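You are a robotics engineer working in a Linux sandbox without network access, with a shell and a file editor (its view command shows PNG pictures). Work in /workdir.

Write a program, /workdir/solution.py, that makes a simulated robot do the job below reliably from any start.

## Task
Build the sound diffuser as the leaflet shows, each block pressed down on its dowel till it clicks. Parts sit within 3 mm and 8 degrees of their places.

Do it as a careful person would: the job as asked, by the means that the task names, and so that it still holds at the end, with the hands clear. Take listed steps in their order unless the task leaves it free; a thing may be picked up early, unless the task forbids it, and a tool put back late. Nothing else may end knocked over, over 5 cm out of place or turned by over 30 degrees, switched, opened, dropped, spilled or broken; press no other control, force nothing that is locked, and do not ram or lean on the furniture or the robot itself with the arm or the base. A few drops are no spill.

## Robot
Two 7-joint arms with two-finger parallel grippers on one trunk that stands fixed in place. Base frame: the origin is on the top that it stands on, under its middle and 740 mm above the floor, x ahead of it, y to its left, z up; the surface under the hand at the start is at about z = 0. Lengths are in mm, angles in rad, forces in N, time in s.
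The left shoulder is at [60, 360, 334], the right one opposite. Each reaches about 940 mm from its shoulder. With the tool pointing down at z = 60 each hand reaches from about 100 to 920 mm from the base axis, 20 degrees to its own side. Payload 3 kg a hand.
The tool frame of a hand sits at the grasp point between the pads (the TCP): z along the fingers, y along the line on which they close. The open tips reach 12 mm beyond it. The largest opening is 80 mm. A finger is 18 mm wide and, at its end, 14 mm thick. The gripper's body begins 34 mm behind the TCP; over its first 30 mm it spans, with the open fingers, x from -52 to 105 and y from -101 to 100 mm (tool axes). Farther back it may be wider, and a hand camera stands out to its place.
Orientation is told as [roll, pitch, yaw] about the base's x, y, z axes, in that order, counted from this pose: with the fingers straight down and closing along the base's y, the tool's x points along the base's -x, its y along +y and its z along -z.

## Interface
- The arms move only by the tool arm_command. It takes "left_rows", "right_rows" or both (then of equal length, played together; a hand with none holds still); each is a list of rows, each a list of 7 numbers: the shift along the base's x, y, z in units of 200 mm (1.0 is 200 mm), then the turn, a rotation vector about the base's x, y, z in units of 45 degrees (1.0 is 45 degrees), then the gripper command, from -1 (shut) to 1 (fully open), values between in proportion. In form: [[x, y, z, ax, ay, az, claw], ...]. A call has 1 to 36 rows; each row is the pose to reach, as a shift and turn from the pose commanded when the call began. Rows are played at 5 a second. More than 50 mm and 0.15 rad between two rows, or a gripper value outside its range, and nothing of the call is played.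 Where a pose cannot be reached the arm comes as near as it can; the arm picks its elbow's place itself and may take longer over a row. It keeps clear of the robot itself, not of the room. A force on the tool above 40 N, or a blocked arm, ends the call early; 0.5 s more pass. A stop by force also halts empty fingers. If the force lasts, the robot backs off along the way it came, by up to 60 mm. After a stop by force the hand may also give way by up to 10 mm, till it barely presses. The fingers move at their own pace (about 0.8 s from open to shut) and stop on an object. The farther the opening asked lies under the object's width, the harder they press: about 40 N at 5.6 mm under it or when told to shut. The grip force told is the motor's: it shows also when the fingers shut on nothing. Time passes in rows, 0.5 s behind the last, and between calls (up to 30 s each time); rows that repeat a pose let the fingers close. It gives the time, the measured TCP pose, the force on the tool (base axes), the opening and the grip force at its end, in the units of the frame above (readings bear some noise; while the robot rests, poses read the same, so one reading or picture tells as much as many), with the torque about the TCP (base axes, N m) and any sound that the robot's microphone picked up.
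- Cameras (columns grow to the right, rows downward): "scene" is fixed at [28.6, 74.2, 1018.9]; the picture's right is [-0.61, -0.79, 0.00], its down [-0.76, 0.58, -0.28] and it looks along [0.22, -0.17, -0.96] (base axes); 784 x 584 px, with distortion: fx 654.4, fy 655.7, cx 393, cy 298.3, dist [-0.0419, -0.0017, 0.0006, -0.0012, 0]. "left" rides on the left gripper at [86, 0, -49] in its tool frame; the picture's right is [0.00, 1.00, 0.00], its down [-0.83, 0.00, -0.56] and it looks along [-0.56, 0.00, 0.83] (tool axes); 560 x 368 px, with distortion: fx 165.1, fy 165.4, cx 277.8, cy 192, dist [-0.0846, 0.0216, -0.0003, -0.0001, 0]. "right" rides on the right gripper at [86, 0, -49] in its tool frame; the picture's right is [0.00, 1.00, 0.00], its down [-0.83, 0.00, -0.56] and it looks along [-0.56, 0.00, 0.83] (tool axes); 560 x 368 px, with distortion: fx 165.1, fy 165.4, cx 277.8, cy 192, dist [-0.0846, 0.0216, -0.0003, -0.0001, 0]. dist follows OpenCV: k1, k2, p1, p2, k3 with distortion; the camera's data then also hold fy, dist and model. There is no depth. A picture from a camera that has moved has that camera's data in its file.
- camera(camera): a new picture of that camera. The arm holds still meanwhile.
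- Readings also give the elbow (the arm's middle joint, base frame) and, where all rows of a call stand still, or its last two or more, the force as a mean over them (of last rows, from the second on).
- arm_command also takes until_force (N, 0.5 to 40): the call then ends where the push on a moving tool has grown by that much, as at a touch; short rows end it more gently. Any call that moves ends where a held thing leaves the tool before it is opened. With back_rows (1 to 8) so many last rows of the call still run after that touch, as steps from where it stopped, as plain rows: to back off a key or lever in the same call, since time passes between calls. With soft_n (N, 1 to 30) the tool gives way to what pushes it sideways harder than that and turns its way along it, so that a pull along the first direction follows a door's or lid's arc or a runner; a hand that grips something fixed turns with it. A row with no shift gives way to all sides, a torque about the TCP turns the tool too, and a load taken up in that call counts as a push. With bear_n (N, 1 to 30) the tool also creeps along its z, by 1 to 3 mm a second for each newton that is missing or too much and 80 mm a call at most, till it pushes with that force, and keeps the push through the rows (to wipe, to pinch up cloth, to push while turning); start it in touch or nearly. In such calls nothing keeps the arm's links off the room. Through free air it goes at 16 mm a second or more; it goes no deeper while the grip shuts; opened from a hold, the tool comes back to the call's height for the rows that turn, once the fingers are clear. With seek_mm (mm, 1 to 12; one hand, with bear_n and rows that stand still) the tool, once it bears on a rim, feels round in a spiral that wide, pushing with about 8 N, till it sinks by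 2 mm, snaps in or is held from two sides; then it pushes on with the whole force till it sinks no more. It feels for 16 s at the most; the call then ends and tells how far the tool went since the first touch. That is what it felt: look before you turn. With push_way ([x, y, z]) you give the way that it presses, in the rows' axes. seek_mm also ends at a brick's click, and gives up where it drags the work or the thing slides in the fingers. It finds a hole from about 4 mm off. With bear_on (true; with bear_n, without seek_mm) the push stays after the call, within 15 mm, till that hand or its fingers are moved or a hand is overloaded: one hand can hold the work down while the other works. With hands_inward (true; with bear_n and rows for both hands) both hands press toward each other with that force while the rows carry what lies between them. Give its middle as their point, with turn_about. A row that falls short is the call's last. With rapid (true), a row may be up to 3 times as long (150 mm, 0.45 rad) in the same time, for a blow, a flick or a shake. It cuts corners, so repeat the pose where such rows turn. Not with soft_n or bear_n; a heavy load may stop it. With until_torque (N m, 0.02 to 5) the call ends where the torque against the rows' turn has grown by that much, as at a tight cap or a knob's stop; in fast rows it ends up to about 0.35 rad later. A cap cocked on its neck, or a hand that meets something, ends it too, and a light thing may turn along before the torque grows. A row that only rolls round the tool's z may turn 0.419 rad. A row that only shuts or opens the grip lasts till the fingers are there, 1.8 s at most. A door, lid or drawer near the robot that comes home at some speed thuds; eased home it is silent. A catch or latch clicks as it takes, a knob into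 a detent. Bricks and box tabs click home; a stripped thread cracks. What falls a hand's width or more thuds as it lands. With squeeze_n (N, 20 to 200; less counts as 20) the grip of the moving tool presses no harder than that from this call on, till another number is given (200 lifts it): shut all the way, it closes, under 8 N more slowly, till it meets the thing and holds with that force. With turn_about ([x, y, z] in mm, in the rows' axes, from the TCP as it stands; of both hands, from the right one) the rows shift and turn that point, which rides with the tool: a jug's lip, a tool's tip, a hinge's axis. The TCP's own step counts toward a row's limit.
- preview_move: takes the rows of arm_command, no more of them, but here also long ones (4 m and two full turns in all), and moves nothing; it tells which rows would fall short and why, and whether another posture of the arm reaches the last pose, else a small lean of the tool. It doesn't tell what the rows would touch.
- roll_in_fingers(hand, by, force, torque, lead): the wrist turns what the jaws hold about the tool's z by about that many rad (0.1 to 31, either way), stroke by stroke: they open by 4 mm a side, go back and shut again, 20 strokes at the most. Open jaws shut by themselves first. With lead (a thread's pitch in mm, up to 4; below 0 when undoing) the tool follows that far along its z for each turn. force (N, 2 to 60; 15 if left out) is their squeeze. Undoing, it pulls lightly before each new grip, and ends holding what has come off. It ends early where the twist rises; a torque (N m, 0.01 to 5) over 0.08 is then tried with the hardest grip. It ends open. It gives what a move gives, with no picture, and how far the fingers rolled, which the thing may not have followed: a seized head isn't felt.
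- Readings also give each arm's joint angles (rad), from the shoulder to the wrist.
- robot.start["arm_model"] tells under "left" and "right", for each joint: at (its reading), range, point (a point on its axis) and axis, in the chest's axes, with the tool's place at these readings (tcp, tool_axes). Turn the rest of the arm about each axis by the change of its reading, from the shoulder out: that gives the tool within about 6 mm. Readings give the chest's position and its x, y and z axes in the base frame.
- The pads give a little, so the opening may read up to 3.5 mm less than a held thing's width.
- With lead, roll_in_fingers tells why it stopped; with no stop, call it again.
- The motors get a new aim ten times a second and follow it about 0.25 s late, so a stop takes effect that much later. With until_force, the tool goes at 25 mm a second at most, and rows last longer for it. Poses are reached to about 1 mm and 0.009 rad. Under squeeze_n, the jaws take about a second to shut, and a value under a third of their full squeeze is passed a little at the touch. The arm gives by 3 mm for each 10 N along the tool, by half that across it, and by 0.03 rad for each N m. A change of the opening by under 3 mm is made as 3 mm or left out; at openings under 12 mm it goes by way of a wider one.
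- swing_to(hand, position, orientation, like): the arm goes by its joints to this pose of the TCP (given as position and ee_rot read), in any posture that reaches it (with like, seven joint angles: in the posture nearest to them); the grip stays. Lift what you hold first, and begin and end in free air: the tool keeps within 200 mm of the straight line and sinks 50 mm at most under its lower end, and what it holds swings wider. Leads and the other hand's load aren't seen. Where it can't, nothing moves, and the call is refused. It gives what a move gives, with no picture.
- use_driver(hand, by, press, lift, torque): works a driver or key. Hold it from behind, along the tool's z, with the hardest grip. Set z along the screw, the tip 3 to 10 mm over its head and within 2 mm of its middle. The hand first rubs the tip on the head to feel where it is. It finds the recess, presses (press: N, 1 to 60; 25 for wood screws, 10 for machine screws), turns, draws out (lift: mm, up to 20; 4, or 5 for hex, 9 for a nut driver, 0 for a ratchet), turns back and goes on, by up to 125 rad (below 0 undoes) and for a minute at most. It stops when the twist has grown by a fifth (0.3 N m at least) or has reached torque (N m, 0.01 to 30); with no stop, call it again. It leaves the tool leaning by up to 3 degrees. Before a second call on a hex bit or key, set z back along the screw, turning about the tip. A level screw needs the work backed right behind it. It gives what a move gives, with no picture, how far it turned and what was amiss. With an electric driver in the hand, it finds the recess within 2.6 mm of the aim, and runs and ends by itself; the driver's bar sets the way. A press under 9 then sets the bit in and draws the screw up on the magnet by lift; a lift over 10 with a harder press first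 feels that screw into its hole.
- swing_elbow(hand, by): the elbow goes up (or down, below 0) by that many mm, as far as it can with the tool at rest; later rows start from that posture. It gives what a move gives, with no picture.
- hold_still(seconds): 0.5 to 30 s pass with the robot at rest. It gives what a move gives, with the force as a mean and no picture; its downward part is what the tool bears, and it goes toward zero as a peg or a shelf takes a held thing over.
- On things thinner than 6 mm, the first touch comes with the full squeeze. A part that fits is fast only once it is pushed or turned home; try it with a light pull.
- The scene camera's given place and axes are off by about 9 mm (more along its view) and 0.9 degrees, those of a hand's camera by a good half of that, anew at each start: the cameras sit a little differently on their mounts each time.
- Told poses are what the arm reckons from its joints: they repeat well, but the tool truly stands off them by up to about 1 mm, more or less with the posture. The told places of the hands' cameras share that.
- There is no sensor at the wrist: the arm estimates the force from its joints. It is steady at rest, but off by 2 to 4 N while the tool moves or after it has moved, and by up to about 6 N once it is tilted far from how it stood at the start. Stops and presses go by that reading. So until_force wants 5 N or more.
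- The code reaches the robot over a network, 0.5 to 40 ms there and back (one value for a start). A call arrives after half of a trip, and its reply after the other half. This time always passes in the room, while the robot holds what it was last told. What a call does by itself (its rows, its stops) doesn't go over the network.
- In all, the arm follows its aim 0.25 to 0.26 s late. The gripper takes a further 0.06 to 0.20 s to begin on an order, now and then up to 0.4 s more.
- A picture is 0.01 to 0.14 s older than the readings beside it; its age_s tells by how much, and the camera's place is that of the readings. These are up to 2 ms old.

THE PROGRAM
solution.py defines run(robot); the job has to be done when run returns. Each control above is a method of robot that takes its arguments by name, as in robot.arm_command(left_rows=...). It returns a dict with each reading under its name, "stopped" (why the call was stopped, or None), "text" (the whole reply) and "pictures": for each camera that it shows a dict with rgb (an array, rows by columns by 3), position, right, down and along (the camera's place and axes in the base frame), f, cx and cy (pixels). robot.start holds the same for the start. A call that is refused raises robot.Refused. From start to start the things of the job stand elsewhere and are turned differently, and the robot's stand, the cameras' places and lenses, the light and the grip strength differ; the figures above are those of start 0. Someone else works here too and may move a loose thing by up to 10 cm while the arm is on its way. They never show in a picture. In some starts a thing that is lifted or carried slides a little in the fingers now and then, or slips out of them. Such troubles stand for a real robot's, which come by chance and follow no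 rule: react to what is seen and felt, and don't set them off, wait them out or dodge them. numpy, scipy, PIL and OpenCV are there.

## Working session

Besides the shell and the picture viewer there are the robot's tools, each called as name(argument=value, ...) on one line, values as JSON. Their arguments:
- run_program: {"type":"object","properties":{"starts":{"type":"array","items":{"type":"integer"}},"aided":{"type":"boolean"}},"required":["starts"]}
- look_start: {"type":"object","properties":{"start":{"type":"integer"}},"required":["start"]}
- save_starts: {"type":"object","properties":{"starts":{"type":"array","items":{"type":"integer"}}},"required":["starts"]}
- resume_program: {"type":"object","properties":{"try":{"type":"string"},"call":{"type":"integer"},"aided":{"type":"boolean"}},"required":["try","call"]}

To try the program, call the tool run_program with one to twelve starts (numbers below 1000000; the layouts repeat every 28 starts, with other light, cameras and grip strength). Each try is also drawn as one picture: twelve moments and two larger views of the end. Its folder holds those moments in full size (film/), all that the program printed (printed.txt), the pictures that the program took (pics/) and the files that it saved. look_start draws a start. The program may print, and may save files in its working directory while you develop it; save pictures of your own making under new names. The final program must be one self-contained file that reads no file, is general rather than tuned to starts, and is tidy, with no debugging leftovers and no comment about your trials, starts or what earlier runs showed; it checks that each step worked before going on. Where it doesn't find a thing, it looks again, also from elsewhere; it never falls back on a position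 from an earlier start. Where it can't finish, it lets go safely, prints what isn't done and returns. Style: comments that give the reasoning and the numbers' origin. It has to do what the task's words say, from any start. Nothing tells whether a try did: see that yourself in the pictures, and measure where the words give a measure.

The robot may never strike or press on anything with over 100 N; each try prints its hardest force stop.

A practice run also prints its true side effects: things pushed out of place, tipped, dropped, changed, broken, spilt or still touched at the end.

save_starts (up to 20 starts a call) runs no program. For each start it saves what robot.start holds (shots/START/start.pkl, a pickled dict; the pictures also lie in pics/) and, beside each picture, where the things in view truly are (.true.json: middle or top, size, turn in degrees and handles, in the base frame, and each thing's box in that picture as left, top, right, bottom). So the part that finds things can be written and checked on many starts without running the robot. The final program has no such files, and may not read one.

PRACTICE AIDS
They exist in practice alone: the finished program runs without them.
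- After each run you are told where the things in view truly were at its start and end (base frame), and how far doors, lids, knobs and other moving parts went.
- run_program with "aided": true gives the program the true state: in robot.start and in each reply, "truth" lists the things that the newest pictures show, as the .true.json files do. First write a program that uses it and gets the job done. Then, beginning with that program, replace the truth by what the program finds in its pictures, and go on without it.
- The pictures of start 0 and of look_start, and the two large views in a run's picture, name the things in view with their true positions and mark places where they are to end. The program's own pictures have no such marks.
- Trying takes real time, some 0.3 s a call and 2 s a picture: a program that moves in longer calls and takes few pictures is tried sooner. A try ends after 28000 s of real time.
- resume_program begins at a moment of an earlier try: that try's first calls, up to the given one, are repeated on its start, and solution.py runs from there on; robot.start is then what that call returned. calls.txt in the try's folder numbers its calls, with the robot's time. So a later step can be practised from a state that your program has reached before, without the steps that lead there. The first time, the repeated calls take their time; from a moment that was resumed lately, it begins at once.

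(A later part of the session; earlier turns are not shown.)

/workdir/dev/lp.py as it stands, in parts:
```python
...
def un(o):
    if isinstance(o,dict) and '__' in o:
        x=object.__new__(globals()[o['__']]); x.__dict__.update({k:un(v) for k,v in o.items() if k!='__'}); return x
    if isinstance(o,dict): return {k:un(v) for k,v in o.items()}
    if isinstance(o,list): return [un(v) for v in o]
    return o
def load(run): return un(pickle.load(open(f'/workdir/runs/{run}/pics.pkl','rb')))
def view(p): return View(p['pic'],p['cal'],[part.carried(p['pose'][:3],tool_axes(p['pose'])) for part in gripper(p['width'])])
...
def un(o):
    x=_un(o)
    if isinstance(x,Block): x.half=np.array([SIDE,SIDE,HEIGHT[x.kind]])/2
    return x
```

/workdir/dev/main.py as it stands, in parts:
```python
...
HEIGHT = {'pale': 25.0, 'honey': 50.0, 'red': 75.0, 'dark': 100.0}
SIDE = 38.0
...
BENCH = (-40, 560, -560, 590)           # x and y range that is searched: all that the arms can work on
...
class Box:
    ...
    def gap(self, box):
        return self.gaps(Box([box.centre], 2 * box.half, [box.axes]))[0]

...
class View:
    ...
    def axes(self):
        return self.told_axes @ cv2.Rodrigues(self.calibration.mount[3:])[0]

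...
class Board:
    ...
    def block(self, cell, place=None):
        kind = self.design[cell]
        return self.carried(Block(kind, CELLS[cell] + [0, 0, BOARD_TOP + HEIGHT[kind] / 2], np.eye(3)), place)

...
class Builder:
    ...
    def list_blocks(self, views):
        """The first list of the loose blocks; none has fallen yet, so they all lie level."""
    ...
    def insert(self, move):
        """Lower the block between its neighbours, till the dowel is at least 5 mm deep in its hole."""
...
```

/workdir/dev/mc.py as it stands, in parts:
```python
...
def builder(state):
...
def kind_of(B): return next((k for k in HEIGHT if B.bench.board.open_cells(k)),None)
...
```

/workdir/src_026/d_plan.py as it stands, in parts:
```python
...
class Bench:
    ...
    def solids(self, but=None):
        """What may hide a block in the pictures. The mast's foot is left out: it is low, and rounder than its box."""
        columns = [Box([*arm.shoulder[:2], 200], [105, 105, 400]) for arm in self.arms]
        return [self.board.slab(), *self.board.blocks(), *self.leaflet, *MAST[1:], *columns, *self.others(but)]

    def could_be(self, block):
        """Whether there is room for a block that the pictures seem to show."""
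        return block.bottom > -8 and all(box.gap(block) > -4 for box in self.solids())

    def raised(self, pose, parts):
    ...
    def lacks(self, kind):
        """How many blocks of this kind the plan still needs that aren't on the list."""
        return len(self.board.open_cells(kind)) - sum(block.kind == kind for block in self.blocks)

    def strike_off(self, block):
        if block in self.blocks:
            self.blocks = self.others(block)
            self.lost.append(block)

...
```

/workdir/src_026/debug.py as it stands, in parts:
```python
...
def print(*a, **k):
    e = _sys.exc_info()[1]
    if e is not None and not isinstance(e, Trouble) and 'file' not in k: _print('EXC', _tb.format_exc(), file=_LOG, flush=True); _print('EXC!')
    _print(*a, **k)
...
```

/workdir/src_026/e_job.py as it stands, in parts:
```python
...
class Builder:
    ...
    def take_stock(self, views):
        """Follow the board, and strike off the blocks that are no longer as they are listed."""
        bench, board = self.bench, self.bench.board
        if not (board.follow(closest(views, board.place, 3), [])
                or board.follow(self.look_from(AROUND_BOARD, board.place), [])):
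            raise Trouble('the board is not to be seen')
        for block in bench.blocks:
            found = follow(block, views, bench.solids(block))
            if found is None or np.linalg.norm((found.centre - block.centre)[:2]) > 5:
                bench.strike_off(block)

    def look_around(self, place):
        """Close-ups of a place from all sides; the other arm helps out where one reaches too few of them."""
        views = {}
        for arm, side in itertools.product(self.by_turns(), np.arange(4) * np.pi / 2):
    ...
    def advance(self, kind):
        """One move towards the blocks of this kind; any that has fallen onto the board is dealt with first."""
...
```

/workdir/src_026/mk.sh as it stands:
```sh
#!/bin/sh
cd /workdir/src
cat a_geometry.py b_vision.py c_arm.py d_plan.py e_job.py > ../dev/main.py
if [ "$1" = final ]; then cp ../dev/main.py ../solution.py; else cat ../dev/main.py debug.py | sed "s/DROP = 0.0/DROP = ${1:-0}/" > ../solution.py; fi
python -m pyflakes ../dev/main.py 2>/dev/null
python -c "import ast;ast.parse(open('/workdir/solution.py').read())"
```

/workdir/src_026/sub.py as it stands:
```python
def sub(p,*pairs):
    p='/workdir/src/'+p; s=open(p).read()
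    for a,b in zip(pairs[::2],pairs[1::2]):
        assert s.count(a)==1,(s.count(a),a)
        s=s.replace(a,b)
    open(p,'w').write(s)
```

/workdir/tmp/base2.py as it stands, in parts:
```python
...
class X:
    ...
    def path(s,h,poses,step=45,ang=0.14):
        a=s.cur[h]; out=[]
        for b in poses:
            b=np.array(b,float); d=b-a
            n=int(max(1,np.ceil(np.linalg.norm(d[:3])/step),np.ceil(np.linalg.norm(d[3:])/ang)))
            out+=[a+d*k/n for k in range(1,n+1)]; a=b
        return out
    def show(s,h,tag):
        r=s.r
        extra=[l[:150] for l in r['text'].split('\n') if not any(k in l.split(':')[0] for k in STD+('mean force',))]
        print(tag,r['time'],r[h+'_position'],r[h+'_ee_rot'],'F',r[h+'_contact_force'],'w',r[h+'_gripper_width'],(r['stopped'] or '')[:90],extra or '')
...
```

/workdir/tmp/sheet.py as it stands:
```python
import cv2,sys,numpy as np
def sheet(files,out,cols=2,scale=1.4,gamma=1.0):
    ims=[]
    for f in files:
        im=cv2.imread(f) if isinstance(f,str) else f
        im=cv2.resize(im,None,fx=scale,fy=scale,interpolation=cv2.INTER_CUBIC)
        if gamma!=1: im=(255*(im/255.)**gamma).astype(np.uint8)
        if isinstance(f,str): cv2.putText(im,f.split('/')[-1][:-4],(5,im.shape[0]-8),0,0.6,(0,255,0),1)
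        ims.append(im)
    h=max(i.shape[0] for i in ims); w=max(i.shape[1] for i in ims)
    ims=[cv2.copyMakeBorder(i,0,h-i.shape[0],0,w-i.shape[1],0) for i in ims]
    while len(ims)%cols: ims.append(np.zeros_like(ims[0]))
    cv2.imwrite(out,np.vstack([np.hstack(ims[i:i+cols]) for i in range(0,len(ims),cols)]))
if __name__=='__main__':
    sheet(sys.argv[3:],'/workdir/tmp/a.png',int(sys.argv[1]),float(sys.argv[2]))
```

```bash
cd /workdir; sed -n 676,712p runs/026_start33/trace.txt | cut -c1-230; cat > /tmp/q1.py <<'E'
import sys; sys.path.insert(0,'/workdir/dev')
from lp import *
import lp
C=lp.un(pickle.load(open('/workdir/runs/026_start33/calls.pkl','rb')))
c=C[1]; f=c['found']; f.half=np.array([SIDE,SIDE,HEIGHT[f.kind]])/2
print(f.centre,f.bottom)
for b in c['known']:
    if isinstance(b,Block): b.half=np.array([SIDE,SIDE,HEIGHT[b.kind]])/2
    if b.gap(f)<20: print(type(b).__name__,b.centre,b.gap(f))
E
python /tmp/q1.py
```

```text
  seated 11 True 0.58
   1042.2 r 19 [ 420.  -560.   400.    -0.5    0.     0. ]  err [-0.1  -0.5  -2.1  -0.17] F [ 1.   0.1 -1.7] w 79.7  
   swing right [-2.15  0.4   0.58  1.52  0.    1.3   0.  ] [-2.11  0.39  0.52  1.51  0.03  1.3  -0.01] None
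   swing left [-0.51 -0.46  0.    2.36  0.    1.24 -0.01] [-0.53 -0.46  0.02  2.36  0.01  1.24 -0.01] None
MOVE left red [464.19 255.68  37.67] [464.19 255.68  69.07   0.01   0.     0.  ] 54.0 -> 14 [ 246.68 -142.2    88.9     0.      0.      0.  ] cost 1.9 cpu 273
   1051.1 l 12 [464.19 255.68 147.     0.01   0.     0.  ]  err [-0.49 -0.48 -0.5  -0.08] F [-1.7 -0.8 -0.4] w 53.7  
   pic 129 pick
  follow red [466.47 255.44  37.05] d [ 2.28 -0.24 -0.61] score 0.88 sure 1.3 
   1051.9 l 1 [466.47 255.44 146.75   0.     0.     0.  ]  err [ 0.03 -0.04  0.05  0.26] F [-1.6 -1.7 -0.5] w 53.7  
   1054.6 l 11 [466.47 255.44  96.56   0.     0.     0.  ] {'until_force': 10} err [ 0.13 -0.24  0.14 -0.26] F [-0.3 -0.7 -0.9] w 53.7  
   pic 130 pick
  follow red [466.57 255.46  37.49] d [0.1  0.01 0.44] score 0.90 sure 1.3 
   1055.5 l 1 [466.57 255.45  96.56  -0.     0.     0.  ]  err [-0.07 -0.05  0.24  0.03] F [-0.2 -0.8 -0.9] w 53.7  
   1057.2 l 6 [466.57 255.45  68.89  -0.     0.     0.  ] {'until_force': 10} err [ 0.33 -0.05  0.11  0.03] F [-0.9 -2.  -0.4] w 53.7  
   pic 131 pick
  follow red [466.63 255.35  38.07] d [ 0.06 -0.11  0.58] score 0.85 sure 1.3 
   1058.9 l 1 [466.57 255.45  68.89  -0.     0.     0.  ]  err [ 0.33  0.35  0.21 -0.14] F [-0.9 -1.9  0. ] w 37.5  
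TROUBLE a block slipped out of the fingers
   1060.8 l 1 [464.4  255.   205.     0.     0.    -0.01]  err [-0.4   0.3  -0.2   0.11] F [-0.6 -0.8 -2. ] w 0.0  
   1063.3 l 6 [397.23 330.   309.25   0.     0.     0.44]  err [-0.83 -0.2  -0.25 -0.  ] F [-0.3 -2.6 -2.8] w 79.9  
   pic 132 look_from_any
   1066.2 l 11 [347.23   0.   339.25   0.     0.     0.44]  err [ 0.17 -0.9   0.05  0.11] F [-0.7 -0.7 -2.7] w 79.9  
   pic 133 look_from_any
   1069.0 l 11 [ 322.03 -185.47  304.54   -1.05    0.      0.35]  err [ 0.97  0.57 -0.14 -0.1 ] F [-1.2 -0.3 -2. ] w 79.9  
   pic 134 look_from_any
   1071.2 l 7 [ 170.   -136.18  276.81   -1.57    0.      0.17]  err [-0.4   0.28  0.39 -0.01] F [-1.1 -1.1 -2.2] w 79.9  
   pic 135 look_from_any
  search 15 [258.89 -63.85   0.25] 0.70 0.3s
  board [258.89 -63.85   0.25] True 0.3s
  follow dark [ 360.27 -326.1    52.59] d [ 0.27 -0.83 -0.39] score 0.80 sure 2.8 
  follow dark [361.94 271.37  54.05] d [-4.56  1.47  0.12] score 0.60 sure 2.8 
  follow dark [ 361.21 -401.36   52.02] d [ 0.61 -0.45  0.08] score 0.72 sure 1.7 
  follow dark [365.53 195.37  54.24] d [-0.31  0.64  0.17] score 0.78 sure 3.8 
  follow dark [365.57 120.7   53.99] d [-0.03  0.67 -0.17] score 0.68 sure 5.5 
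  lost [('red', array([464., 255., 143.]))]
  tumbled red pics 136 n 4 [464.35 255.06 143.47] 130 -> [421.46 261.04  28.69] tilt 75 lean 15 score 0.82 7s TRUE d [ 0.54 -1.04 -0.69] tilt 75
   1085.0 l 15 [520.27 185.64 193.16  -2.09   0.     0.  ]  err [0.23 0.46 0.14 0.02] F [-0.8 -1.2 -0.8] w 79.9  
[421.93 260.95  28.47] 0.43748057365927906
Block [366.5  269.9   53.93] -5.715975084251234
```

```bash
cd /workdir; for s in 48 53; do n=$(grep -n "^EXC" runs/026_start$s/trace.txt | cut -d: -f1); echo == $s; grep -n -E "swing|^MOVE|^TROUBLE" runs/026_start$s/trace.txt | awk -F: -v n=$n '$1>n-90 && $1<n+110' | cut -c1-200; sed -n "$((n-6)),$((n+30))p" runs/026_start$s/trace.txt | cut -c1-200; done
```

```text
== 48
896:MOVE right honey [116.34 111.01  24.63] [116.34 111.01  43.53   4.2   -0.     0.  ] 54.0 -> 7 [304.92 -71.19  63.9    3.06   0.     0.  ] cost 2.6 cpu 341
910:TROUBLE a block slipped out of the fingers
947:MOVE right honey [158.52  59.98  25.99] [155.85  54.93  43.66   1.1   -0.     0.13] 66.0 -> None [ 93.45 160.    37.51   0.     0.     0.52] cost 6.2 cpu 374
988:    arm.swing(np.array([first, lean, third, 1.85 - lean * np.cos(third), 0, 1.3, 0]))
993:  File "solution.py", line 872, in swing
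994:    self.reply = self.robot.swing_to(hand=self.name, position=tcp[0].tolist(), orientation=orientation.tolist(),
1028:   swing right [-1.63  0.4   0.06  1.45  0.    1.3   0.  ] [-1.62  0.4   0.04  1.45  0.01  1.3  -0.01] None
1029:   swing left [-0.51 -0.46  0.    2.36 -0.    1.24 -0.01] [-0.52 -0.46  0.01  2.36  0.01  1.24 -0.01] None
1030:MOVE left honey [ 91.68 159.78  18.36] [ 91.95 143.33  36.87  -4.7   -0.    -0.52] 54.0 -> None [349.86 -15.26 111.45  -1.57   0.     1.05] cost 11.3 cpu 386
1056:MOVE left honey [350.05   2.36  94.82] [350.05   2.36 113.72  -1.58   0.     0.  ] 54.0 -> 7 [304.19 -71.04  63.9   -1.66   0.     0.  ] cost 1.6 cpu 387
   1486.4 r 3 [ 92.72 160.15 149.88   0.     0.     0.52]  err [ 0.08 -0.35 -0.28 -0.3 ] F [ 1.9 -1.   1.2] w 66.3  
   pic 186 put_down
  follow honey [ 91.68 159.78  18.36] d [-0.86 -0.37 -0.1 ] score 0.78 sure 1.4 
   PREVIEW right [[92.72, 160.15, 149.88, 0.0, 0.0, 0.52], [270.0, 143.33, 149.89, 1.59, -0.0, -0.52], [91.95, 143.33, 149.89, 1.59, -0.0, -0.52], [91.95, 143.33, 36.87, 1.59, -0.0, -0.52], [91.95, 14
   PREVIEW right [[92.72, 160.15, 149.88, 0.0, 0.0, 0.52], [270.0, 143.33, 149.89, 1.59, -0.0, -0.52], [91.95, 143.33, 149.89, 1.59, -0.0, -0.52], [91.95, 143.33, 36.87, 1.59, -0.0, -0.52], [91.95, 14
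   1498.4 r 23 [ 420.  -560.   400.    -0.5    0.     0. ]  err [-0.1   0.3  -0.7   0.17] F [2.8 1.6 1.3] w 80.1  
EXC Traceback (most recent call last):
  File "solution.py", line 1750, in build
    self.advance(kind)
    ~~~~~~~~~~~~^^^^^^
  File "solution.py", line 1725, in advance
    for move in filter(self.checked, itertools.islice(moves, 150)):
                ~~~~~~^^^^^^^^^^^^^^^^^^^^^^^^^^^^^^^^^^^^^^^^^^^^
  File "solution.py", line 1488, in checked
    self.use(arm, grip.pose)
    ~~~~~~~~^^^^^^^^^^^^^^^^
  File "solution.py", line 1318, in use
    self.park(other, work)
    ~~~~~~~~~^^^^^^^^^^^^^
  File "solution.py", line 1307, in park
    arm.swing(np.array([first, lean, third, 1.85 - lean * np.cos(third), 0, 1.3, 0]))
    ~~~~~~~~~^^^^^^^^^^^^^^^^^^^^^^^^^^^^^^^^^^^^^^^^^^^^^^^^^^^^^^^^^^^^^^^^^^^^^^^^
  File "solution.py", line 1803, in g
    t = _tm.process_time(); r = f(self, *a, **k); after(self, r, _tm.process_time() - t, *a, **k); return r
                                ~^^^^^^^^^^^^^^^
  File "solution.py", line 872, in swing
    self.reply = self.robot.swing_to(hand=self.name, position=tcp[0].tolist(), orientation=orientation.tolist(),
                 ~~~~~~~~~~~~~~~~~~~^^^^^^^^^^^^^^^^^^^^^^^^^^^^^^^^^^^^^^^^^^^^^^^^^^^^^^^^^^^^^^^^^^^^^^^^^^^^
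                                     like=angles.tolist())
                                     ^^^^^^^^^^^^^^^^^^^^^
           ~~~~~~~~~~~~^^
Refused: it found no way there; nothing moved

== 53
120:MOVE right red [291.72 124.4   40.48] [291.72 124.4   71.88   3.09   0.     0.  ] 54.0 -> None [464.   148.    68.9    2.62   0.     0.  ] cost 2.4 cpu 118
128:TROUBLE a red block is no longer where it was
168:MOVE right red [239.62 119.67  41.64] [239.61 119.71  73.04   3.08   0.     0.  ] 54.0 -> None [464.   148.    68.9    2.62   0.    -0.  ] cost 2.2 cpu 155
206:    arm.swing(np.array([first, lean, third, 1.85 - lean * np.cos(third), 0, 1.3, 0]))
211:  File "solution.py", line 872, in swing
212:    self.reply = self.robot.swing_to(hand=self.name, position=tcp[0].tolist(), orientation=orientation.tolist(),
252:   swing left [ 0.7  -0.4  -2.27  1.59  0.    1.3   0.  ] [ 0.65 -0.43 -2.2   1.59 -0.04  1.3   0.03] None
253:MOVE right pale [223.85 221.84  15.72] [223.85 221.84  28.12   0.52   0.    -0.  ] 54.0 -> 2 [321.16 -61.43  44.9    1.5    0.    -0.  ] cost 6.2 cpu 164
292:   swing right [ 0.15 -0.4  -1.72  1.79  0.    1.3   0.  ] [ 0.15 -0.39 -1.73  1.79  0.01  1.3  -0.01] None
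293:   swing left [-0.51 -0.46  0.    2.36  0.    1.24 -0.01] [-0.52 -0.46  0.01  2.36  0.    1.24 -0.01] None
294:MOVE left red [ 285.88 -325.62   40.35] [ 285.88 -325.62   77.75   -3.08    0.     -0.  ] 54.0 -> None [500.   244.    74.9   -1.05   0.     0.  ] cost 4.4 cpu 168
    353.7 r 16 [463.73 147.58  60.93   2.62  -0.     0.  ] {'until_force': 10} err [-0.53  0.52  8.17 -0.22] F [-0.5 -0.1  0.3] w 37.7 row 15 (right): the force on the tool changed by as much as was a
    354.8 r 1 [463.68 147.57  69.09   2.62   0.     0.  ]  err [-0.38  0.13  0.01 -0.2 ] F [-0.1  1.   0. ] w 53.7  
    356.6 r 6 [463.68 147.57  85.09   2.62   0.     0.  ]  err [-0.28 -0.47  0.61 -0.2 ] F [ 0.4  0.6 -1.3] w 53.7  
    357.5 r 2 [463.68 147.57 147.02   2.62   0.     0.  ]  err [-0.78 -0.17  0.38 -0.2 ] F [-1.7 -0.2 -1.4] w 53.7  
   pic 42 put_down
  follow red [464.12 147.94  37.76] d [ 0.58 -0.64  0.09] score 0.79 sure 3.7 
EXC Traceback (most recent call last):
  File "solution.py", line 1750, in build
    self.advance(kind)
    ~~~~~~~~~~~~^^^^^^
  File "solution.py", line 1725, in advance
    for move in filter(self.checked, itertools.islice(moves, 150)):
                ~~~~~~^^^^^^^^^^^^^^^^^^^^^^^^^^^^^^^^^^^^^^^^^^^^
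  File "solution.py", line 1488, in checked
    self.use(arm, grip.pose)
    ~~~~~~~~^^^^^^^^^^^^^^^^
  File "solution.py", line 1318, in use
    self.park(other, work)
    ~~~~~~~~~^^^^^^^^^^^^^
  File "solution.py", line 1307, in park
    arm.swing(np.array([first, lean, third, 1.85 - lean * np.cos(third), 0, 1.3, 0]))
    ~~~~~~~~~^^^^^^^^^^^^^^^^^^^^^^^^^^^^^^^^^^^^^^^^^^^^^^^^^^^^^^^^^^^^^^^^^^^^^^^^
  File "solution.py", line 1803, in g
    t = _tm.process_time(); r = f(self, *a, **k); after(self, r, _tm.process_time() - t, *a, **k); return r
                                ~^^^^^^^^^^^^^^^
  File "solution.py", line 872, in swing
    self.reply = self.robot.swing_to(hand=self.name, position=tcp[0].tolist(), orientation=orientation.tolist(),
                 ~~~~~~~~~~~~~~~~~~~^^^^^^^^^^^^^^^^^^^^^^^^^^^^^^^^^^^^^^^^^^^^^^^^^^^^^^^^^^^^^^^^^^^^^^^^^^^^
                                     like=angles.tolist())
                                     ^^^^^^^^^^^^^^^^^^^^^
           ~~~~~~~~~~~~^^
Refused: it found no way there; nothing moved
```

```bash
cd /workdir; for s in 30 38 42 56; do echo == $s; grep -B9 -A12 "heard: pop" runs/026_start$s/trace.txt | cut -c1-260 | sed 's/push_way.*\]}/}/' ; done
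```

```text
== 30
    854.1 l 7 [311.44  81.75 196.23  -1.55   0.    -0.  ] {'until_force': 10} err [ 0.16  0.35  0.17 -0.02] F [3.3 1.5 1.3] w 37.8  
   pic 129 check_hold
  hold [ 0.09  0.37 43.38] pitch 0.43 score 0.88
  search 15 [247.    42.39   1.06] 0.71 0.3s
  board [247.    42.39   1.06] True 0.3s
    855.3 l 1 [311.36  82.12 193.38  -1.55   0.    -0.01]  err [ 0.24 -0.22  0.12 -0.05] F [3.  0.6 1.6] w 37.8  
    863.0 l 36 [311.36  82.12 127.78  -1.55   0.    -0.01] {'until_force': 12} err [ 0.64 -0.22  0.22  0.35] F [2.2 0.4 0.8] w 37.8  
    865.3 l 8 [311.36  82.12 109.38  -1.55   0.    -0.01] {'until_force': 12} err [ 0.74 -0.52  5.22  0.41] F [1.3 0.4 3.4] w 37.8 row 8 (left): F 
    866.6 l 4 [311.36  82.12 114.55  -1.55   0.    -0.01] {'bear_n': 21, '} err [ 0.74 -1.12 -3.15  0.29] F [-7.7  6.  20.4] w 37.8  ['heard: snap']
    867.9 l 4 [312.1   81.   111.4   -1.55  -0.    -0.01] {'bear_n': 5, '} err [-0.6   1.3  -0.5  -0.17] F [ 0.3  0.4 -0.1] w 37.8  ['heard: pop']
    869.2 l 1 [311.5   82.3  110.9   -1.55   0.    -0.01]  err [0.2  0.   0.2  0.11] F [0.3 0.4 0.6] w 40.9  ['heard: snap']
    870.9 l 6 [311.5   82.3  126.9   -1.55   0.    -0.01]  err [ 0.1 -0.1 -0.3  0. ] F [ 2.  -0.7 -1.2] w 40.9  
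    871.6 l 1 [311.5   82.3  147.08  -1.55   0.    -0.01]  err [ 0.    0.2  -0.68  0.  ] F [ 1.8 -0.6 -1.8] w 40.9  
   pic 130 leave_seated
  search 15 [247.34  43.41   1.53] 0.72 0.2s
  board [247.34  43.41   1.53] True 0.2s
  seated 1 True 0.84
MOVE left dark [360.07 295.48  54.4 ] [360.05 294.73  98.2   -1.59   0.     0.26] 54.0 -> 15 [193.8  119.26 113.8   -1.54   0.     0.26] cost 2.4 cpu 164
    877.2 l 8 [360.05 294.73 148.92  -1.59   0.     0.26]  err [-0.05 -0.33 -0.22  0.29] F [1.2 0.  2.4] w 53.8  
   pic 131 pick
  follow dark [360.   294.25  53.54] d [-0.07 -1.23 -0.85] score 0.85 sure 2.6 
    878.1 l 1 [360.   293.5  148.81  -1.57  -0.     0.26]  err [-0.1   0.1  -0.41  0.12] F [1.  0.3 2.1] w 53.8  
== 38
   1282.0 r 2 [301.56 -98.01 221.17  -0.03   0.     0.25] {'until_force': 10} err [ 0.34 -0.49  0.33  0.06] F [-2.4 -0.4  1. ] w 37.8  
   pic 184 check_hold
  hold [-10.19   0.24  41.81] pitch -14.39 score 0.86
  search 15 [275.19 -58.37  -1.55] 0.73 0.2s
  board [275.19 -58.37  -1.55] True 0.2s
   1283.0 r 1 [301.84 -98.42 218.03  -0.03   0.     0.25]  err [-0.34  0.02  0.07  0.09] F [-2.2 -0.3  1.2] w 37.8  
   1290.8 r 36 [301.85 -98.12 147.89  -0.03   0.     0.25] {'until_force': 12} err [ 0.75  0.32 -0.19  0.13] F [-1.  -0.9  0.1] w 37.8  
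   1295.4 r 21 [301.84 -98.42 109.03  -0.03   0.     0.25] {'until_force': 12} err [1.06 0.22 5.37 0.13] F [-1.8 -0.7  0. ] w 37.8 row 21 (right): the force on the tool changed by as much as was asked; the 
   1296.8 r 4 [301.84 -98.42 114.4   -0.03   0.     0.25] {'bear_n': 21, '} err [ 1.86  0.12 -2.1   0.13] F [-7.6 -6.6 21.3] w 37.8  ['heard: snap']
   1298.1 r 4 [303.7  -98.3  112.3   -0.02  -0.     0.25] {'bear_n': 5, '} err [-0.9  -0.2   0.9  -0.16] F [-1.8 -2.5  8. ] w 37.8  ['heard: pop']
   1300.1 r 1 [302.8  -98.5  113.2   -0.03  -0.     0.25]  err [ 0.1  -0.1   0.2   0.09] F [-1.8 -1.3 -1.3] w 40.8  
   1301.9 r 6 [302.8  -98.5  129.2   -0.03  -0.     0.25]  err [-0.6   0.1  -1.7   0.09] F [-0.6 -1.2 -2.5] w 40.8  
   1302.6 r 1 [302.8  -98.5  148.96  -0.03  -0.     0.25]  err [-0.4   0.   -1.56  0.06] F [-1.9 -0.7 -1.4] w 40.8  
TROUBLE a dark block did not click
   1303.5 r 2 [302.8  -98.5  205.    -0.03  -0.     0.25]  err [-1.1   0.1  -1.7   0.06] F [-2.  -0.3 -1.5] w 40.8  
   1306.5 r 9 [ 397.23 -330.    309.25    0.      0.      0.44]  err [-1.13 -0.3  -2.05  0.06] F [-1.2  0.1  0.6] w 79.8  
   pic 185 look_from_any
   1309.5 r 11 [347.23   0.   339.25   0.     0.     0.44]  err [-0.53  0.2  -0.65  0.07] F [-1.7 -3.3  2.1] w 79.8  
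   pic 186 look_from_any
   1312.3 r 11 [322.03 185.47 304.54   1.05   0.     0.35]  err [ 0.07  0.13 -1.34 -0.09] F [ 0.  -2.1 -0.5] w 79.8  
   pic 187 look_from_any
   1314.4 r 7 [170.   136.18 276.81   1.57   0.     0.17]  err [-0.3  -0.28 -0.11  0.17] F [-1.1 -0.2 -0.4] w 79.8  
== 42
  board [251.1  -63.69  -1.97] True 0.2s
   1474.5 l 1 [202.14  14.52 193.86  -1.61  -0.    -0.  ]  err [-0.24 -0.22  0.44  0.29] F [0.7 1.3 2.1] w 37.7  
   1482.3 l 36 [202.14  14.52 128.26  -1.61  -0.    -0.  ] {'until_force': 12} err [ 0.36 -0.42  0.24  0.29] F [ 1.8  0.4 -0.5] w 37.7  
   1484.4 l 8 [202.14  14.52 109.86  -1.61  -0.    -0.  ] {'until_force': 12} err [-0.24 -0.82  5.74  0.29] F [-1.1  1.1  2.4] w 37.7 row 8 (left): F 
   1485.4 l 4 [202.14  14.52 115.61  -1.61  -0.    -0.  ] {'bear_n': 21, '} err [ 0.36 -1.12 -1.31  0.18] F [-5.4  6.2  6.5] w 37.7 row 3 (left): the force on the tool passed its limit at 40 N (the readings ['heard: snap']
   1486.3 l 4 [202.5   13.4  114.3   -1.6   -0.01   0.  ] {'bear_n': 5, '} err [-0.1  0.1 -0.5  0. ] F [-2.5  1.4 -2.1] w 37.7 row 2 (left): the force on the tool passed its limit at 40 N (the readings 
   pic 187 _let
  search 15 [250.95 -64.14  -2.25] 0.71 0.3s
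  BIAS left dark tilt 0.00 kin [-1.32 -0.48  0.06] pic [-1.46 -0.16 -0.86] 0.63
   1489.3 l 1 [202.4   13.5  113.8   -1.6   -0.01   0.  ]  err [ 0.3  -0.6   0.8  -0.11] F [ 1.7 -1.2  0. ] w 40.7  ['heard: pop']
   1491.0 l 6 [202.4   13.5  129.8   -1.6   -0.01   0.  ]  err [-0.1  -0.3  -0.1  -0.11] F [ 2.1 -1.2 -0.9] w 40.7  
   1491.8 l 1 [202.4   13.5  147.75  -1.6   -0.01   0.  ]  err [-0.4  -0.1   0.05 -0.11] F [ 2.3 -0.1 -0.7] w 40.7  
TROUBLE a dark block did not click
   1492.9 l 2 [202.4   13.5  205.    -1.6   -0.01   0.  ]  err [-0.5  -0.1  -0.7  -0.11] F [ 0.4 -0.3  0.3] w 40.7  
   1497.1 l 15 [397.23 330.   309.25   0.     0.     0.44]  err [ 0.67  0.8   0.15 -0.05] F [ 1.2 -1.  -2. ] w 79.5  
   pic 188 look_from_any
   1500.1 l 11 [347.23   0.   339.25   0.     0.     0.44]  err [-0.63 -0.6  -0.05 -0.12] F [ 0.6  2.1 -1.3] w 79.5  
   pic 189 look_from_any
   1503.0 l 11 [ 322.03 -185.47  304.54   -1.05    0.      0.35]  err [-0.13 -1.03 -0.74 -0.03] F [ 0.  -0.1 -0.6] w 79.5  
   pic 190 look_from_any
   1505.1 l 7 [ 170.   -136.18  276.81   -1.57    0.      0.17]  err [ 0.1   0.98 -1.21 -0.43] F [ 2.  -1.1 -0.8] w 79.5  
   pic 191 look_from_any
== 56
   1257.4 l 7 [207.17   6.71 196.62  -1.61   0.    -0.  ] {'until_force': 10} err [-0.27 -0.41  0.28  0.03] F [-3.3  0.4 -0.2] w 37.7  
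   pic 148 check_hold
  hold [ 0.71  0.4  43.35] pitch 0.37 score 0.78
  search 15 [255.59 -71.47  -2.37] 0.82 0.2s
  board [255.59 -71.47  -2.37] True 0.2s
   1258.5 l 1 [206.82   7.49 193.35  -1.61   0.    -0.01]  err [0.08 0.11 0.35 0.18] F [-2.8  2.3 -0.4] w 37.7  
   1266.2 l 36 [206.82   7.49 127.75  -1.61   0.    -0.01] {'until_force': 12} err [-0.32 -0.09 -0.25  0.18] F [-1.7 -0.3  0.4] w 37.7  
   1268.2 l 8 [206.82   7.49 109.35  -1.61   0.    -0.01] {'until_force': 12} err [-0.32 -0.49  5.85  0.18] F [-1.4  1.6  0.6] w 37.7 row 7 (left): F 
   1269.1 l 4 [206.82   7.49 115.2   -1.61   0.    -0.01] {'bear_n': 21, '} err [-0.62 -0.99 -2.8   0.01] F [-1.4  0.  -8.5] w 37.7 row 3 (left): the force on the tool passed its limit at 48 N (the readings ['heard: snap']
   1270.0 l 4 [206.2    6.5  112.4   -1.61  -0.    -0.01] {'bear_n': 5, '} err [ 0.9  -0.7  -0.3   0.17] F [-2.7  3.9  6.9] w 37.7 row 2 (left): the force on the tool passed its limit at 40 N (the readings ['heard: pop']
   1272.0 l 1 [207.1    5.8  112.1   -1.61  -0.    -0.  ]  err [ 0.1 -0.1  0.1  0. ] F [-2.1  0.8 -0.7] w 40.6  
   1273.7 l 6 [207.1    5.8  128.1   -1.61  -0.    -0.  ]  err [-1.1  0.2 -0.8  0. ] F [-2.9 -0.5 -1.5] w 40.6  
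   1274.4 l 1 [207.1    5.8  147.31  -1.61  -0.    -0.  ]  err [-1.2   0.9  -0.71  0.  ] F [-1.3  1.7 -1.8] w 40.6  
TROUBLE a dark block did not click
   1275.5 l 2 [207.1    5.8  205.    -1.61  -0.    -0.  ]  err [-1.1   0.9  -0.9  -0.12] F [-2.3  1.1  0.8] w 40.6  
   1279.8 l 15 [397.23 330.   309.25   0.     0.     0.44]  err [-1.13  1.4  -0.75 -0.11] F [-1.   2.3  0.1] w 79.5  
   pic 149 look_from_any
   1283.4 l 11 [347.23   0.   339.25   0.     0.     0.44]  err [-0.03  0.7  -1.15 -0.29] F [-2.5  1.   0.4] w 79.5  
   pic 150 look_from_any
   1287.0 l 11 [ 322.03 -185.47  304.54   -1.05    0.      0.35]  err [-0.33 -0.53  0.16  0.24] F [-1.9  1.6  0. ] w 79.5  
   pic 151 look_from_any
   1289.0 l 7 [ 170.   -136.18  276.81   -1.57    0.      0.17]  err [-0.9   0.58 -0.51 -0.45] F [-1.1 -1.5  1.4] w 79.5  
```

```bash
cd /workdir; cat > dev/fin.py <<'E'
import sys,glob,pickle,numpy as np
for d in sorted(glob.glob(f'/workdir/runs/{sys.argv[1]}*')):
    P=pickle.load(open(d+'/pics.pkl','rb'))
    seen={}
    for i,p in enumerate(P):
        for t in p['truth'] or []:
            if 'block' in t['name']:
                seen[t.get('id',None) or (t['name'],)]=t
    last=[t for p in P[-2:] for t in p['truth'] or [] if 'block' in t['name']]
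    U={(t['name'],round(t['centre'][0]/5),round(t['centre'][1]/5)):t for t in last}
    print(d[-11:],len(P),len(U),sorted(set(t['foot_top_z'][0] for t in U.values())),set(t['tilt'] for t in U.values()))
print(P[-1]['truth'][1])
E
python dev/fin.py 026; for s in 38 42 56; do echo == $s; grep -A75 "did not click" runs/026_start$s/trace.txt | grep -E "heard|MOVE|TROUBLE|seated" | cut -c1-230 | sed 's/push_way.*\]}/}/'; done
```

```text
026_start30 161 15 [20.0] {0}
026_start33 398 15 [0.0, 4.0, 20.0] {0, 75}
026_start37 226 15 [20.0] {0}
026_start38 204 15 [20.0] {0}
026_start42 221 15 [20.0] {0}
026_start43 184 15 [20.0] {0}
026_start47 242 15 [20.0] {0}
026_start48 268 15 [20.0] {0}
026_start51 177 15 [20.0] {0}
026_start53 192 15 [20.0] {0}
026_start56 182 15 [20.0] {0}
026_start60 174 15 [20.0] {0}
{'name': 'pale wooden block', 'centre': [258.0, 4.0, 33.0], 'size': [38.0, 38.0, 25.0], 'yaw': 90.0, 'tilt': 0, 'foot_top_z': [20.0, 45.0]}
== 38
TROUBLE a dark block did not click
MOVE right dark [300.62 -98.08  72.  ] [300.62 -98.08 115.9    1.54  -0.     0.  ] 54.0 -> 8 [300.62 -98.08 115.9    1.54  -0.     0.  ] cost 3.0 cpu 288
   1328.6 r 4 [299.98 -96.67 114.24   1.54   0.     0.  ] {'bear_n': 21, '} err [ 0.12  0.57 -0.04 -0.06] F [-4.2 -4.1 21.6] w 37.8  ['heard: snap']
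   pic 194 leave_seated
  seated 8 True 0.56
MOVE left dark [360.59 269.98  53.87] [360.59 269.99  97.77  -1.66   0.    -0.  ] 54.0 -> 19 [ 221.   -135.05  113.9    -1.6     0.      0.  ] cost 1.3 cpu 291
== 42
TROUBLE a dark block did not click
MOVE left dark [202.31  16.04  72.  ] [202.31  16.04 115.9   -3.18  -0.     0.  ] 54.0 -> 15 [202.31  16.04 115.9   -3.18  -0.     0.  ] cost 2.4 cpu 340
   1522.3 l 4 [201.3   16.3  114.8   -3.17  -0.     0.  ] {'bear_n': 25, '} err [ 0.   0.4 -0.8 -0. ] F [-1.9 11.  28.9] w 37.7  ['heard: snap']
   pic 197 leave_seated
  seated 15 True 0.65
MOVE left dark [360.28 120.01  53.49] [360.28 120.01  97.39  -1.62  -0.     0.  ] 54.0 -> 12 [238.29 -62.89 113.9   -1.61   0.     0.  ] cost 1.4 cpu 345
== 56
TROUBLE a dark block did not click
MOVE left dark [207.37   8.6   72.  ] [207.4    9.35 115.8   -1.61   0.    -0.26] 54.0 -> 15 [207.4    9.35 115.8   -1.61   0.    -0.26] cost 2.5 cpu 419
   1303.7 l 4 [207.53   9.3  114.9   -1.61   0.    -0.26] {'bear_n': 21, '} err [-0.53 -0.7  -1.1   0.14] F [-2.5  3.  22.3] w 37.7  ['heard: snap']
   pic 158 leave_seated
  seated 15 True 0.75
MOVE left dark [360.1  120.94  53.9 ] [360.1  120.94  97.8   -1.64  -0.     0.  ] 54.0 -> 12 [242.87 -70.   113.9   -1.62   0.    -0.  ] cost 1.4 cpu 424
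```

```bash
cd /workdir; for s in 30 37 38 42 43 47 48 51 53 56 60; do echo -n "$s: "; grep "^MOVE" runs/026_start$s/trace.txt | tail -1 | sed 's/.*cpu/cpu/' | tr '\n' ' '; grep -c "^   pic" runs/026_start$s/trace.txt | tr '\n' ' '; grep -c "^MOVE" runs/026_start$s/trace.txt | tr '\n' ' '; stat -c '%y' runs/026_start$s/trace.txt; done; ls runs/026_start30 | head -20; head -5 runs/026_start30/calls.txt
```

```text
30: cpu 175 161 21 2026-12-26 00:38:08.841099349 +0000
37: cpu 454 226 30 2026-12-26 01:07:35.317020019 +0000
38: cpu 291 204 28 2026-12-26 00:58:08.109045492 +0000
42: cpu 351 221 31 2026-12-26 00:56:18.705050405 +0000
43: cpu 349 184 25 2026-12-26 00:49:16.521069365 +0000
47: cpu 765 242 30 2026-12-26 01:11:34.605009273 +0000
48: cpu 437 268 34 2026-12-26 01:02:17.857034276 +0000
51: cpu 437 177 25 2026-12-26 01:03:13.281031787 +0000
53: cpu 347 192 26 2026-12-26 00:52:32.985060542 +0000
56: cpu 430 182 25 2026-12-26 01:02:18.017034268 +0000
60: cpu 384 174 24 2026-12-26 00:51:25.509063572 +0000
calls.pkl
calls.txt
film
film.png
pics
pics.pkl
printed.txt
solution.py
trace.txt
1 3.7 s arm_command
2 7.4 s swing_to
3 11.3 s arm_command
4 11.4 s preview_move
5 13.7 s arm_command
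```

```bash
cd /workdir; cat dev/st.py; cat dev/mc.py; cat dev/mc2.py
```

```text
import sys,re,numpy as np
def nums(s): return [float(x) for x in re.findall(r'-?\d+\.?\d*',s)]
for r in sys.argv[1:]:
    print('==',r)
    T=open(f'/workdir/runs/{r}/trace.txt').read().split('MOVE ')[1:]
    for m in T:
        L=m.split('\n'); h=L[0]
        cell=re.search(r'-> (\w+)',h).group(1); br=re.findall(r'\[([^\]]*)\]',h)
        g=nums(br[1]); b=nums(br[0])
        pushes=[]
        for l in L:
            k=re.search(r"'until_force': (\d+)",l)
            if k and int(k.group(1))>10: pushes.append(k.group(1)+('*' if 'snap' in l else ''))
            if 'seek_mm' in l: pushes.append('S'+('*' if 'snap' in l else ''))
        boards=[nums(l)[:3] for l in L if l.startswith('  board')]
        holds=[nums(l) for l in L if l.startswith('  hold')]
        bias=[re.findall(r'\[([^\]]*)\]',l)[0] for l in L if 'BIAS' in l]
        tr=[l[8:48] for l in L if l.startswith('TROUBLE')]
        d=np.array(boards[-1])-boards[0] if boards else None
        print(h.split()[0][0],h.split()[1].ljust(5),'(%4d,%4d)'%tuple(b[:2]),'t%3d'%round(g[5]*57.3),cell.rjust(4),' '.join('%.0f,%.0f/%.0f:%.2f'%(x[0],x[2],x[3],x[4]) for x in holds[:3]),'|',' '.join(pushes),'| board',np.round(d,1) if d is not None and cell!='None' else '',' '.join(bias[0].split()) if bias else '',tr or '')
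from o1 import *
import copy
def builder(state):
    B=Builder(Fake); b=B.bench; b.board,b.leaflet,b.blocks,b.spots=copy.deepcopy(state[:4])
    for a in B.arms: a.can_follow=lambda w:True; a.facing=0
    def use(arm,work=None):
        if arm is not B.arm: B.arms[0].facing=B.arms[1].facing=0; arm.facing=None; B.arm=arm; arm.pose=np.array([420,arm.side*560,400,arm.side*.5,0,0])
    B.use=use; B.look_for_hole=lambda b:0; B.txt=[]
    def carry(m):
        g=m.grip; b.blocks.remove(g.block); d='%s%s(%d,%d)%d'%(g.arm.name[0].upper(),g.block.kind[0],*g.block.centre[:2],round(np.degrees(g.pose[5])))
        if m.cell is None:
            n=g.hold.carried(m.pose[:3],tool_axes(m.pose)); b.blocks.append(n); B.txt.append(d+'>(%d,%d%s)%d%s'%(*n.centre[:2],'^'*int(n.bottom>20),round(np.degrees(m.pose[5])),'' if g.upright else 'L'))
            b.shunned+=[g.block]*(not g.upright)
            if g.block is B.track: B.track=n
        else:
            b.board.seated.add(m.cell); B.txt.append(d)
            if g.block is B.track: B.track=None
        g.arm.pose=m.way_on[-1]
    B.pick=lambda m:0; B.carry=carry; B.track=None
    def shove(m):
        k=m.grip.block; sh=(m.pose-m.grip.pose)[:3]; n=k.carried(sh,np.eye(3)); b.blocks=b.others(k)+[n]; B.txt.append('DRAG%s%s%.2f'%(m.grip.arm.name[0],sh[:2].round(),m.pose[5]))
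        if k is B.track: B.track=n
        raise Trouble('drag')
    B.drag=shove
    return B
def kind_of(B): return next((k for k in HEIGHT if B.bench.board.open_cells(k)),None)
def states(s):
    f=f'../data/states{s}.pkl'
    if os.path.exists(f): return pickle.load(open(f,'rb'))
    B=builder(pickle.load(open(f'../data/bench/{s}.pkl','rb'))); b=B.bench; out=[]
    while kind_of(B) and len(out)<30:
        out.append(copy.deepcopy((b.board,b.leaflet,b.blocks,b.spots)))
        try: B.advance(kind_of(B))
        except Trouble: print('STUCK'); break
    print(s,len(out),*[t for t in B.txt if '>' in t],flush=True); pickle.dump(out,open(f,'wb')); return out
def case(s,seed):
    S=states(s); rng=np.random.default_rng([s,seed]); B=builder(S[rng.integers(len(S))]); b=B.bench; kind=kind_of(B)
    blk=rng.choice([x for x in b.blocks if x.kind==kind]); b.blocks.remove(blk)
    while True:
        tilt=rng.choice([0,np.pi/2,np.pi],p=[.45,.3,.25] if kind=='pale' else [.15,.75,.1])
        xy=blk.centre[:2]+(b.board.place[:2]-blk.centre[:2])*rng.uniform(0,1)+rng.normal(0,45,2)
        n=Block(kind,[*xy,0],turn(rng.uniform(0,6.3),0,tilt),sure=2); n.centre[2]=2-n.bottom
        under=[o for o in b.board.blocks()+[b.board.slab(34)] if o.gap(Box(n.centre,n.half*2+400*(np.abs(n.axes[2])>.9),n.axes))<0]
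        if under:
            top=max(o.top for o in under)
            if not any(o.top>top-1 and o.distance(np.r_[xy,top-1])<3 for o in under): continue
            n.centre[2]+=top-2+.2
        if all(o.gap(n)>0 for o in b.solids()+MAST) and all(np.linalg.norm(xy-a.shoulder[:2])>135 for a in B.arms): break
    b.blocks.append(n); B.track=n
    return B,n
if __name__=='__main__':
  for s in map(int,sys.argv[2:]):
    for seed in range(*map(int,sys.argv[1].split(':'))):
        B,n=case(s,seed); t=time.time(); res='ok'; k=len(B.bench.board.seated)
        while B.track is not None:
            if len(B.txt)>10: res='LOOP'; break
            try: B.advance(kind_of(B))
            except Trouble as e:
                if str(e)!='drag': res='STUCK' ; break
        print(s,seed,res,n.kind,n.centre.round(),'ULD'[int(round(1-n.axes[2,2]))],k,'%ds'%(time.time()-t),*B.txt,flush=True)
from mc import *
for s in map(int,sys.argv[1:]):
  for seed in range(3):
    S=states(s); rng=np.random.default_rng([s,seed]); B=builder(S[rng.integers(min(len(S),12))]); b=B.bench; kind=kind_of(B)
    blk=rng.choice([x for x in b.blocks if x.kind==kind]); b.blocks.remove(blk)
    while True:
        tilt=rng.choice([0,np.pi/2,np.pi],p=[.45,.3,.25] if kind=='pale' else [.15,.75,.1]); sg=rng.choice([-1,1]); a=rng.uniform(-1.7,-.2)*sg; r=rng.uniform(108,140)
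        xy=np.array([60+r*np.cos(a),360*sg+r*np.sin(a)]); n=Block(kind,[*xy,0],turn(rng.uniform(0,6.3),0,tilt),sure=2); n.centre[2]=-n.bottom
        if all(o.gap(n)>0 for o in b.solids()+MAST) and n.distance(np.array([60,360*sg,10]))>85: break
    b.blocks.append(n); B.track=n; t=time.time(); res='ok'
    while B.track is not None:
        if len(B.txt)>14: res='LOOP'; break
        try: B.advance(kind_of(B))
        except Trouble as e:
            if str(e)!='drag': res='STUCK' ; break
    print(s,seed,res,n.kind,n.centre.round(),'r%d'%r,'ULD'[int(round(1-n.axes[2,2]))],'%ds'%(time.time()-t),*B.txt,flush=True)
```

```bash
cd /workdir/src; python - <<'E'
from sub import sub
sub('d_plan.py',
'''        """Whether there is room for a block that the pictures seem to show."""
        return block.bottom > -8 and all(box.gap(block) > -4 for box in self.solids())
''',
'''        """Whether a block that the pictures seem to show is over the bench, has room, and rests on something."""
        # Some overlap is no objection: a falling block nudges its neighbours, and the boxes are drawn amply.
        gap = min(box.gap(block) for box in self.solids())
        return block.centre[0] > BENCH[0] and block.bottom > -8 and gap > -9 and (block.bottom < 25 or gap < 8)
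''')
sub('e_job.py',
'''                bench.strike_off(block)

    def look_around''',
'''                bench.strike_off(block)
            else:
                block.centre, block.axes = found.centre, found.axes

    def look_around''')
E
./mk.sh 0; cd ../dev; ls ../data/bench | head -40; cat o1.py | head -40; cat > /tmp/q2.py <<'E'
import os; os.chdir('/workdir/dev'); import sys; sys.path.insert(0,'.')
from mc import *
B=builder(pickle.load(open('../data/bench/2.pkl','rb'))); b=B.bench
print([(k,b.lacks(k)) for k in HEIGHT], len(b.spots))
try:
    while kind_of(B): B.advance(kind_of(B))
except Trouble as e: print('STUCK',e)
print(*B.txt); print([(x.kind,x.centre.round(),x.axes[2,2].round(2)) for x in b.blocks])
E
timeout 500 python /tmp/q2.py
```

```text
0.pkl
0.png
1.pkl
1.png
10.pkl
10.png
11.pkl
11.png
12.pkl
12.png
13.pkl
13.png
14.pkl
14.png
15.pkl
15.png
16.pkl
16.png
17.pkl
17.png
18.pkl
18.png
19.pkl
19.png
2.pkl
2.png
20.pkl
20.png
21.pkl
21.png
22.pkl
22.png
23.pkl
23.png
24.pkl
24.png
25.pkl
25.png
26.pkl
26.png
import sys,time,pickle,os
os.environ['OMP_NUM_THREADS']=os.environ['OPENBLAS_NUM_THREADS']='1'
from main import *; from data import *
cv2.setNumThreads(1)
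np.set_printoptions(precision=1,suppress=True,linewidth=170)
class Fake:
    class Refused(Exception): pass
    start=pickle.load(open('/workdir/shots/0/start.pkl','rb'))
def mkview(l,arm):
    arm.reply=l['read']; pose=arm.measured()
    return View(l['pic'],arm.calibration,[p.carried(pose[:3],tool_axes(pose)) for p in gripper(80)])
def setup(s):
    B=Builder(Fake); L=log(s); views=[]; t=[time.time()]
    for k,arm in enumerate(B.arms):
        own=[mkview(L[8*k+i],arm) for i in range(1,8)]
        count,place=max((find_dowels(v) for v in own[1:4]),key=lambda f:f[0])
        place=calibrate(own[1:],place); views+=own
        arm.reply=L[8*(1-k)+3]['read']
    t.append(time.time())
    B.bench.board=Board(place); lf=read_leaflet(views); t.append(time.time())
    ok=B.suits_dowels(lf[0],views); B.bench.board.design,B.bench.leaflet=lf[0],[lf[1]]
    B.list_blocks(views); full=not any(B.bench.lacks(k) for k in HEIGHT); extra=''; B.search=lambda k,v,iv: iv.append(0); B.use=lambda *a:0; B.look_from=lambda *a:[]; B.survey(views)
    t.append(time.time())
    d=''.join((k or '-')[0] for k in lf[0]); T=full_truth(s); err=[]
    for k,c,y,tl in T:
        e=min([np.linalg.norm(b.centre-c) for b in B.bench.blocks if b.kind==k] or [99]); err.append(e)
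    bl=B.bench.blocks
    print(s,d=='hdprhr-hdpprd-rdhphd',ok,full,extra,len(bl),'err %.1f'%max(err),'minscore',*['%.2f'%min([b.score for b in bl if b.kind==k] or [0]) for k in HEIGHT],'sure',np.array([b.sure*(1 if b.axes[2,2]>-.5 else -1) for b in bl if abs(b.axes[2,2])<.5]),'%.1f'%min(b.sure*b.axes[2,2] for b in bl if abs(b.axes[2,2])>.5),len(B.bench.spots),np.diff(t),flush=True)
    return B,views
if __name__=='__main__':
  os.makedirs('../data/bench',exist_ok=True)
  for s in map(int,sys.argv[1:]):
    B,views=setup(s); pickle.dump((B.bench.board,B.bench.leaflet,B.bench.blocks,B.bench.spots,None),open(f'../data/bench/{s}.pkl','wb'))
    v=views[1]; im=cv2.resize(v.rgb,None,fx=2,fy=2)[...,::-1].clip(0,255).astype(np.uint8).copy()
    for b in B.bench.blocks+B.bench.leaflet+[B.bench.board.slab()]:
        p=b.edges(3)[0]
        for u in v.project(p[v.sees(p,[b])])*2+.5: cv2.circle(im,tuple(u.astype(int).tolist()),0,(0,255,0))
    for u in v.project(B.bench.spots)*2: cv2.circle(im,tuple(u.astype(int).tolist()),2,(255,0,255),-1)
    cv2.imwrite(f'../data/bench/{s}.png',im[50:600,100:1020])
[('pale', 0), ('honey', 0), ('red', 0), ('dark', 1)] 288
STUCK no dark block can be taken
Lp(209,-149)0 Rp(44,223)-15 Lp(210,-224)0 Rr(285,220)0>(464,304)0 Rp(219,299)0 Rh(210,220)0 Rh(285,370)0 Rh(285,295)-15 Lh(210,-300)0 Lh(285,-149)0 Lr(464,304)0 Lr(360,-149)0 Lr(285,-224)0 Lr(285,-299)0 Ld(359,220)0 Ld(360,295)15 Ld(360,-224)0 Ld(361,-300)0
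[]
```

```bash
cd /workdir/dev; cat > rg.py <<'E'
import os,glob
os.environ['OMP_NUM_THREADS']=os.environ['OPENBLAS_NUM_THREADS']='1'
from lp import *
cv2.setNumThreads(1)
class Fake:
    start=pickle.load(open('/workdir/shots/0/start.pkl','rb'))
for d in sorted(glob.glob(f'/workdir/runs/{sys.argv[1]}*')):
    if not os.path.exists(d+'/pics.pkl'): continue
    P=load(os.path.basename(d)); k=next(i for i,p in enumerate(P) if p['by']=='pick' or p['up']=='look_for_hole')
    B=Builder(Fake); b=B.bench; b.board=P[k]['board']; b.leaflet=P[k]['leaflet']
    n=min(k,14); B.list_blocks([view(p) for p in P[:n]])
    old=P[k]['blocks']
    e=[min([np.linalg.norm(o.centre-x.centre) for o in old if o.kind==x.kind]) for x in b.blocks]
    print(d[-11:],k,len(old),len(b.blocks),'%.1f'%max(e),flush=True)
E
(python rg.py 026 > /tmp/rg1.txt 2>&1 &  python rg.py 025 > /tmp/rg2.txt 2>&1; python rg.py 024 >> /tmp/rg2.txt 2>&1; wait); cat /tmp/rg1.txt /tmp/rg2.txt
```

```text
026_start30 14 17 18 74.4
026_start33 14 17 18 75.1
026_start37 14 17 18 74.6
026_start38 14 17 18 75.1
026_start42 14 17 18 74.9
026_start43 14 17 18 75.4
026_start47 14 17 18 76.2
026_start48 14 17 18 75.4
026_start51 14 17 18 75.0
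026_start53 14 17 18 75.2
026_start56 14 17 18 75.1
026_start60 14 17 18 75.4
025_start43 70 14 13 205.1
024_start43 14 17 18 75.3
024_start51 14 17 18 74.9
024_start59 14 17 18 75.1
024_start60 14 17 18 75.8
```

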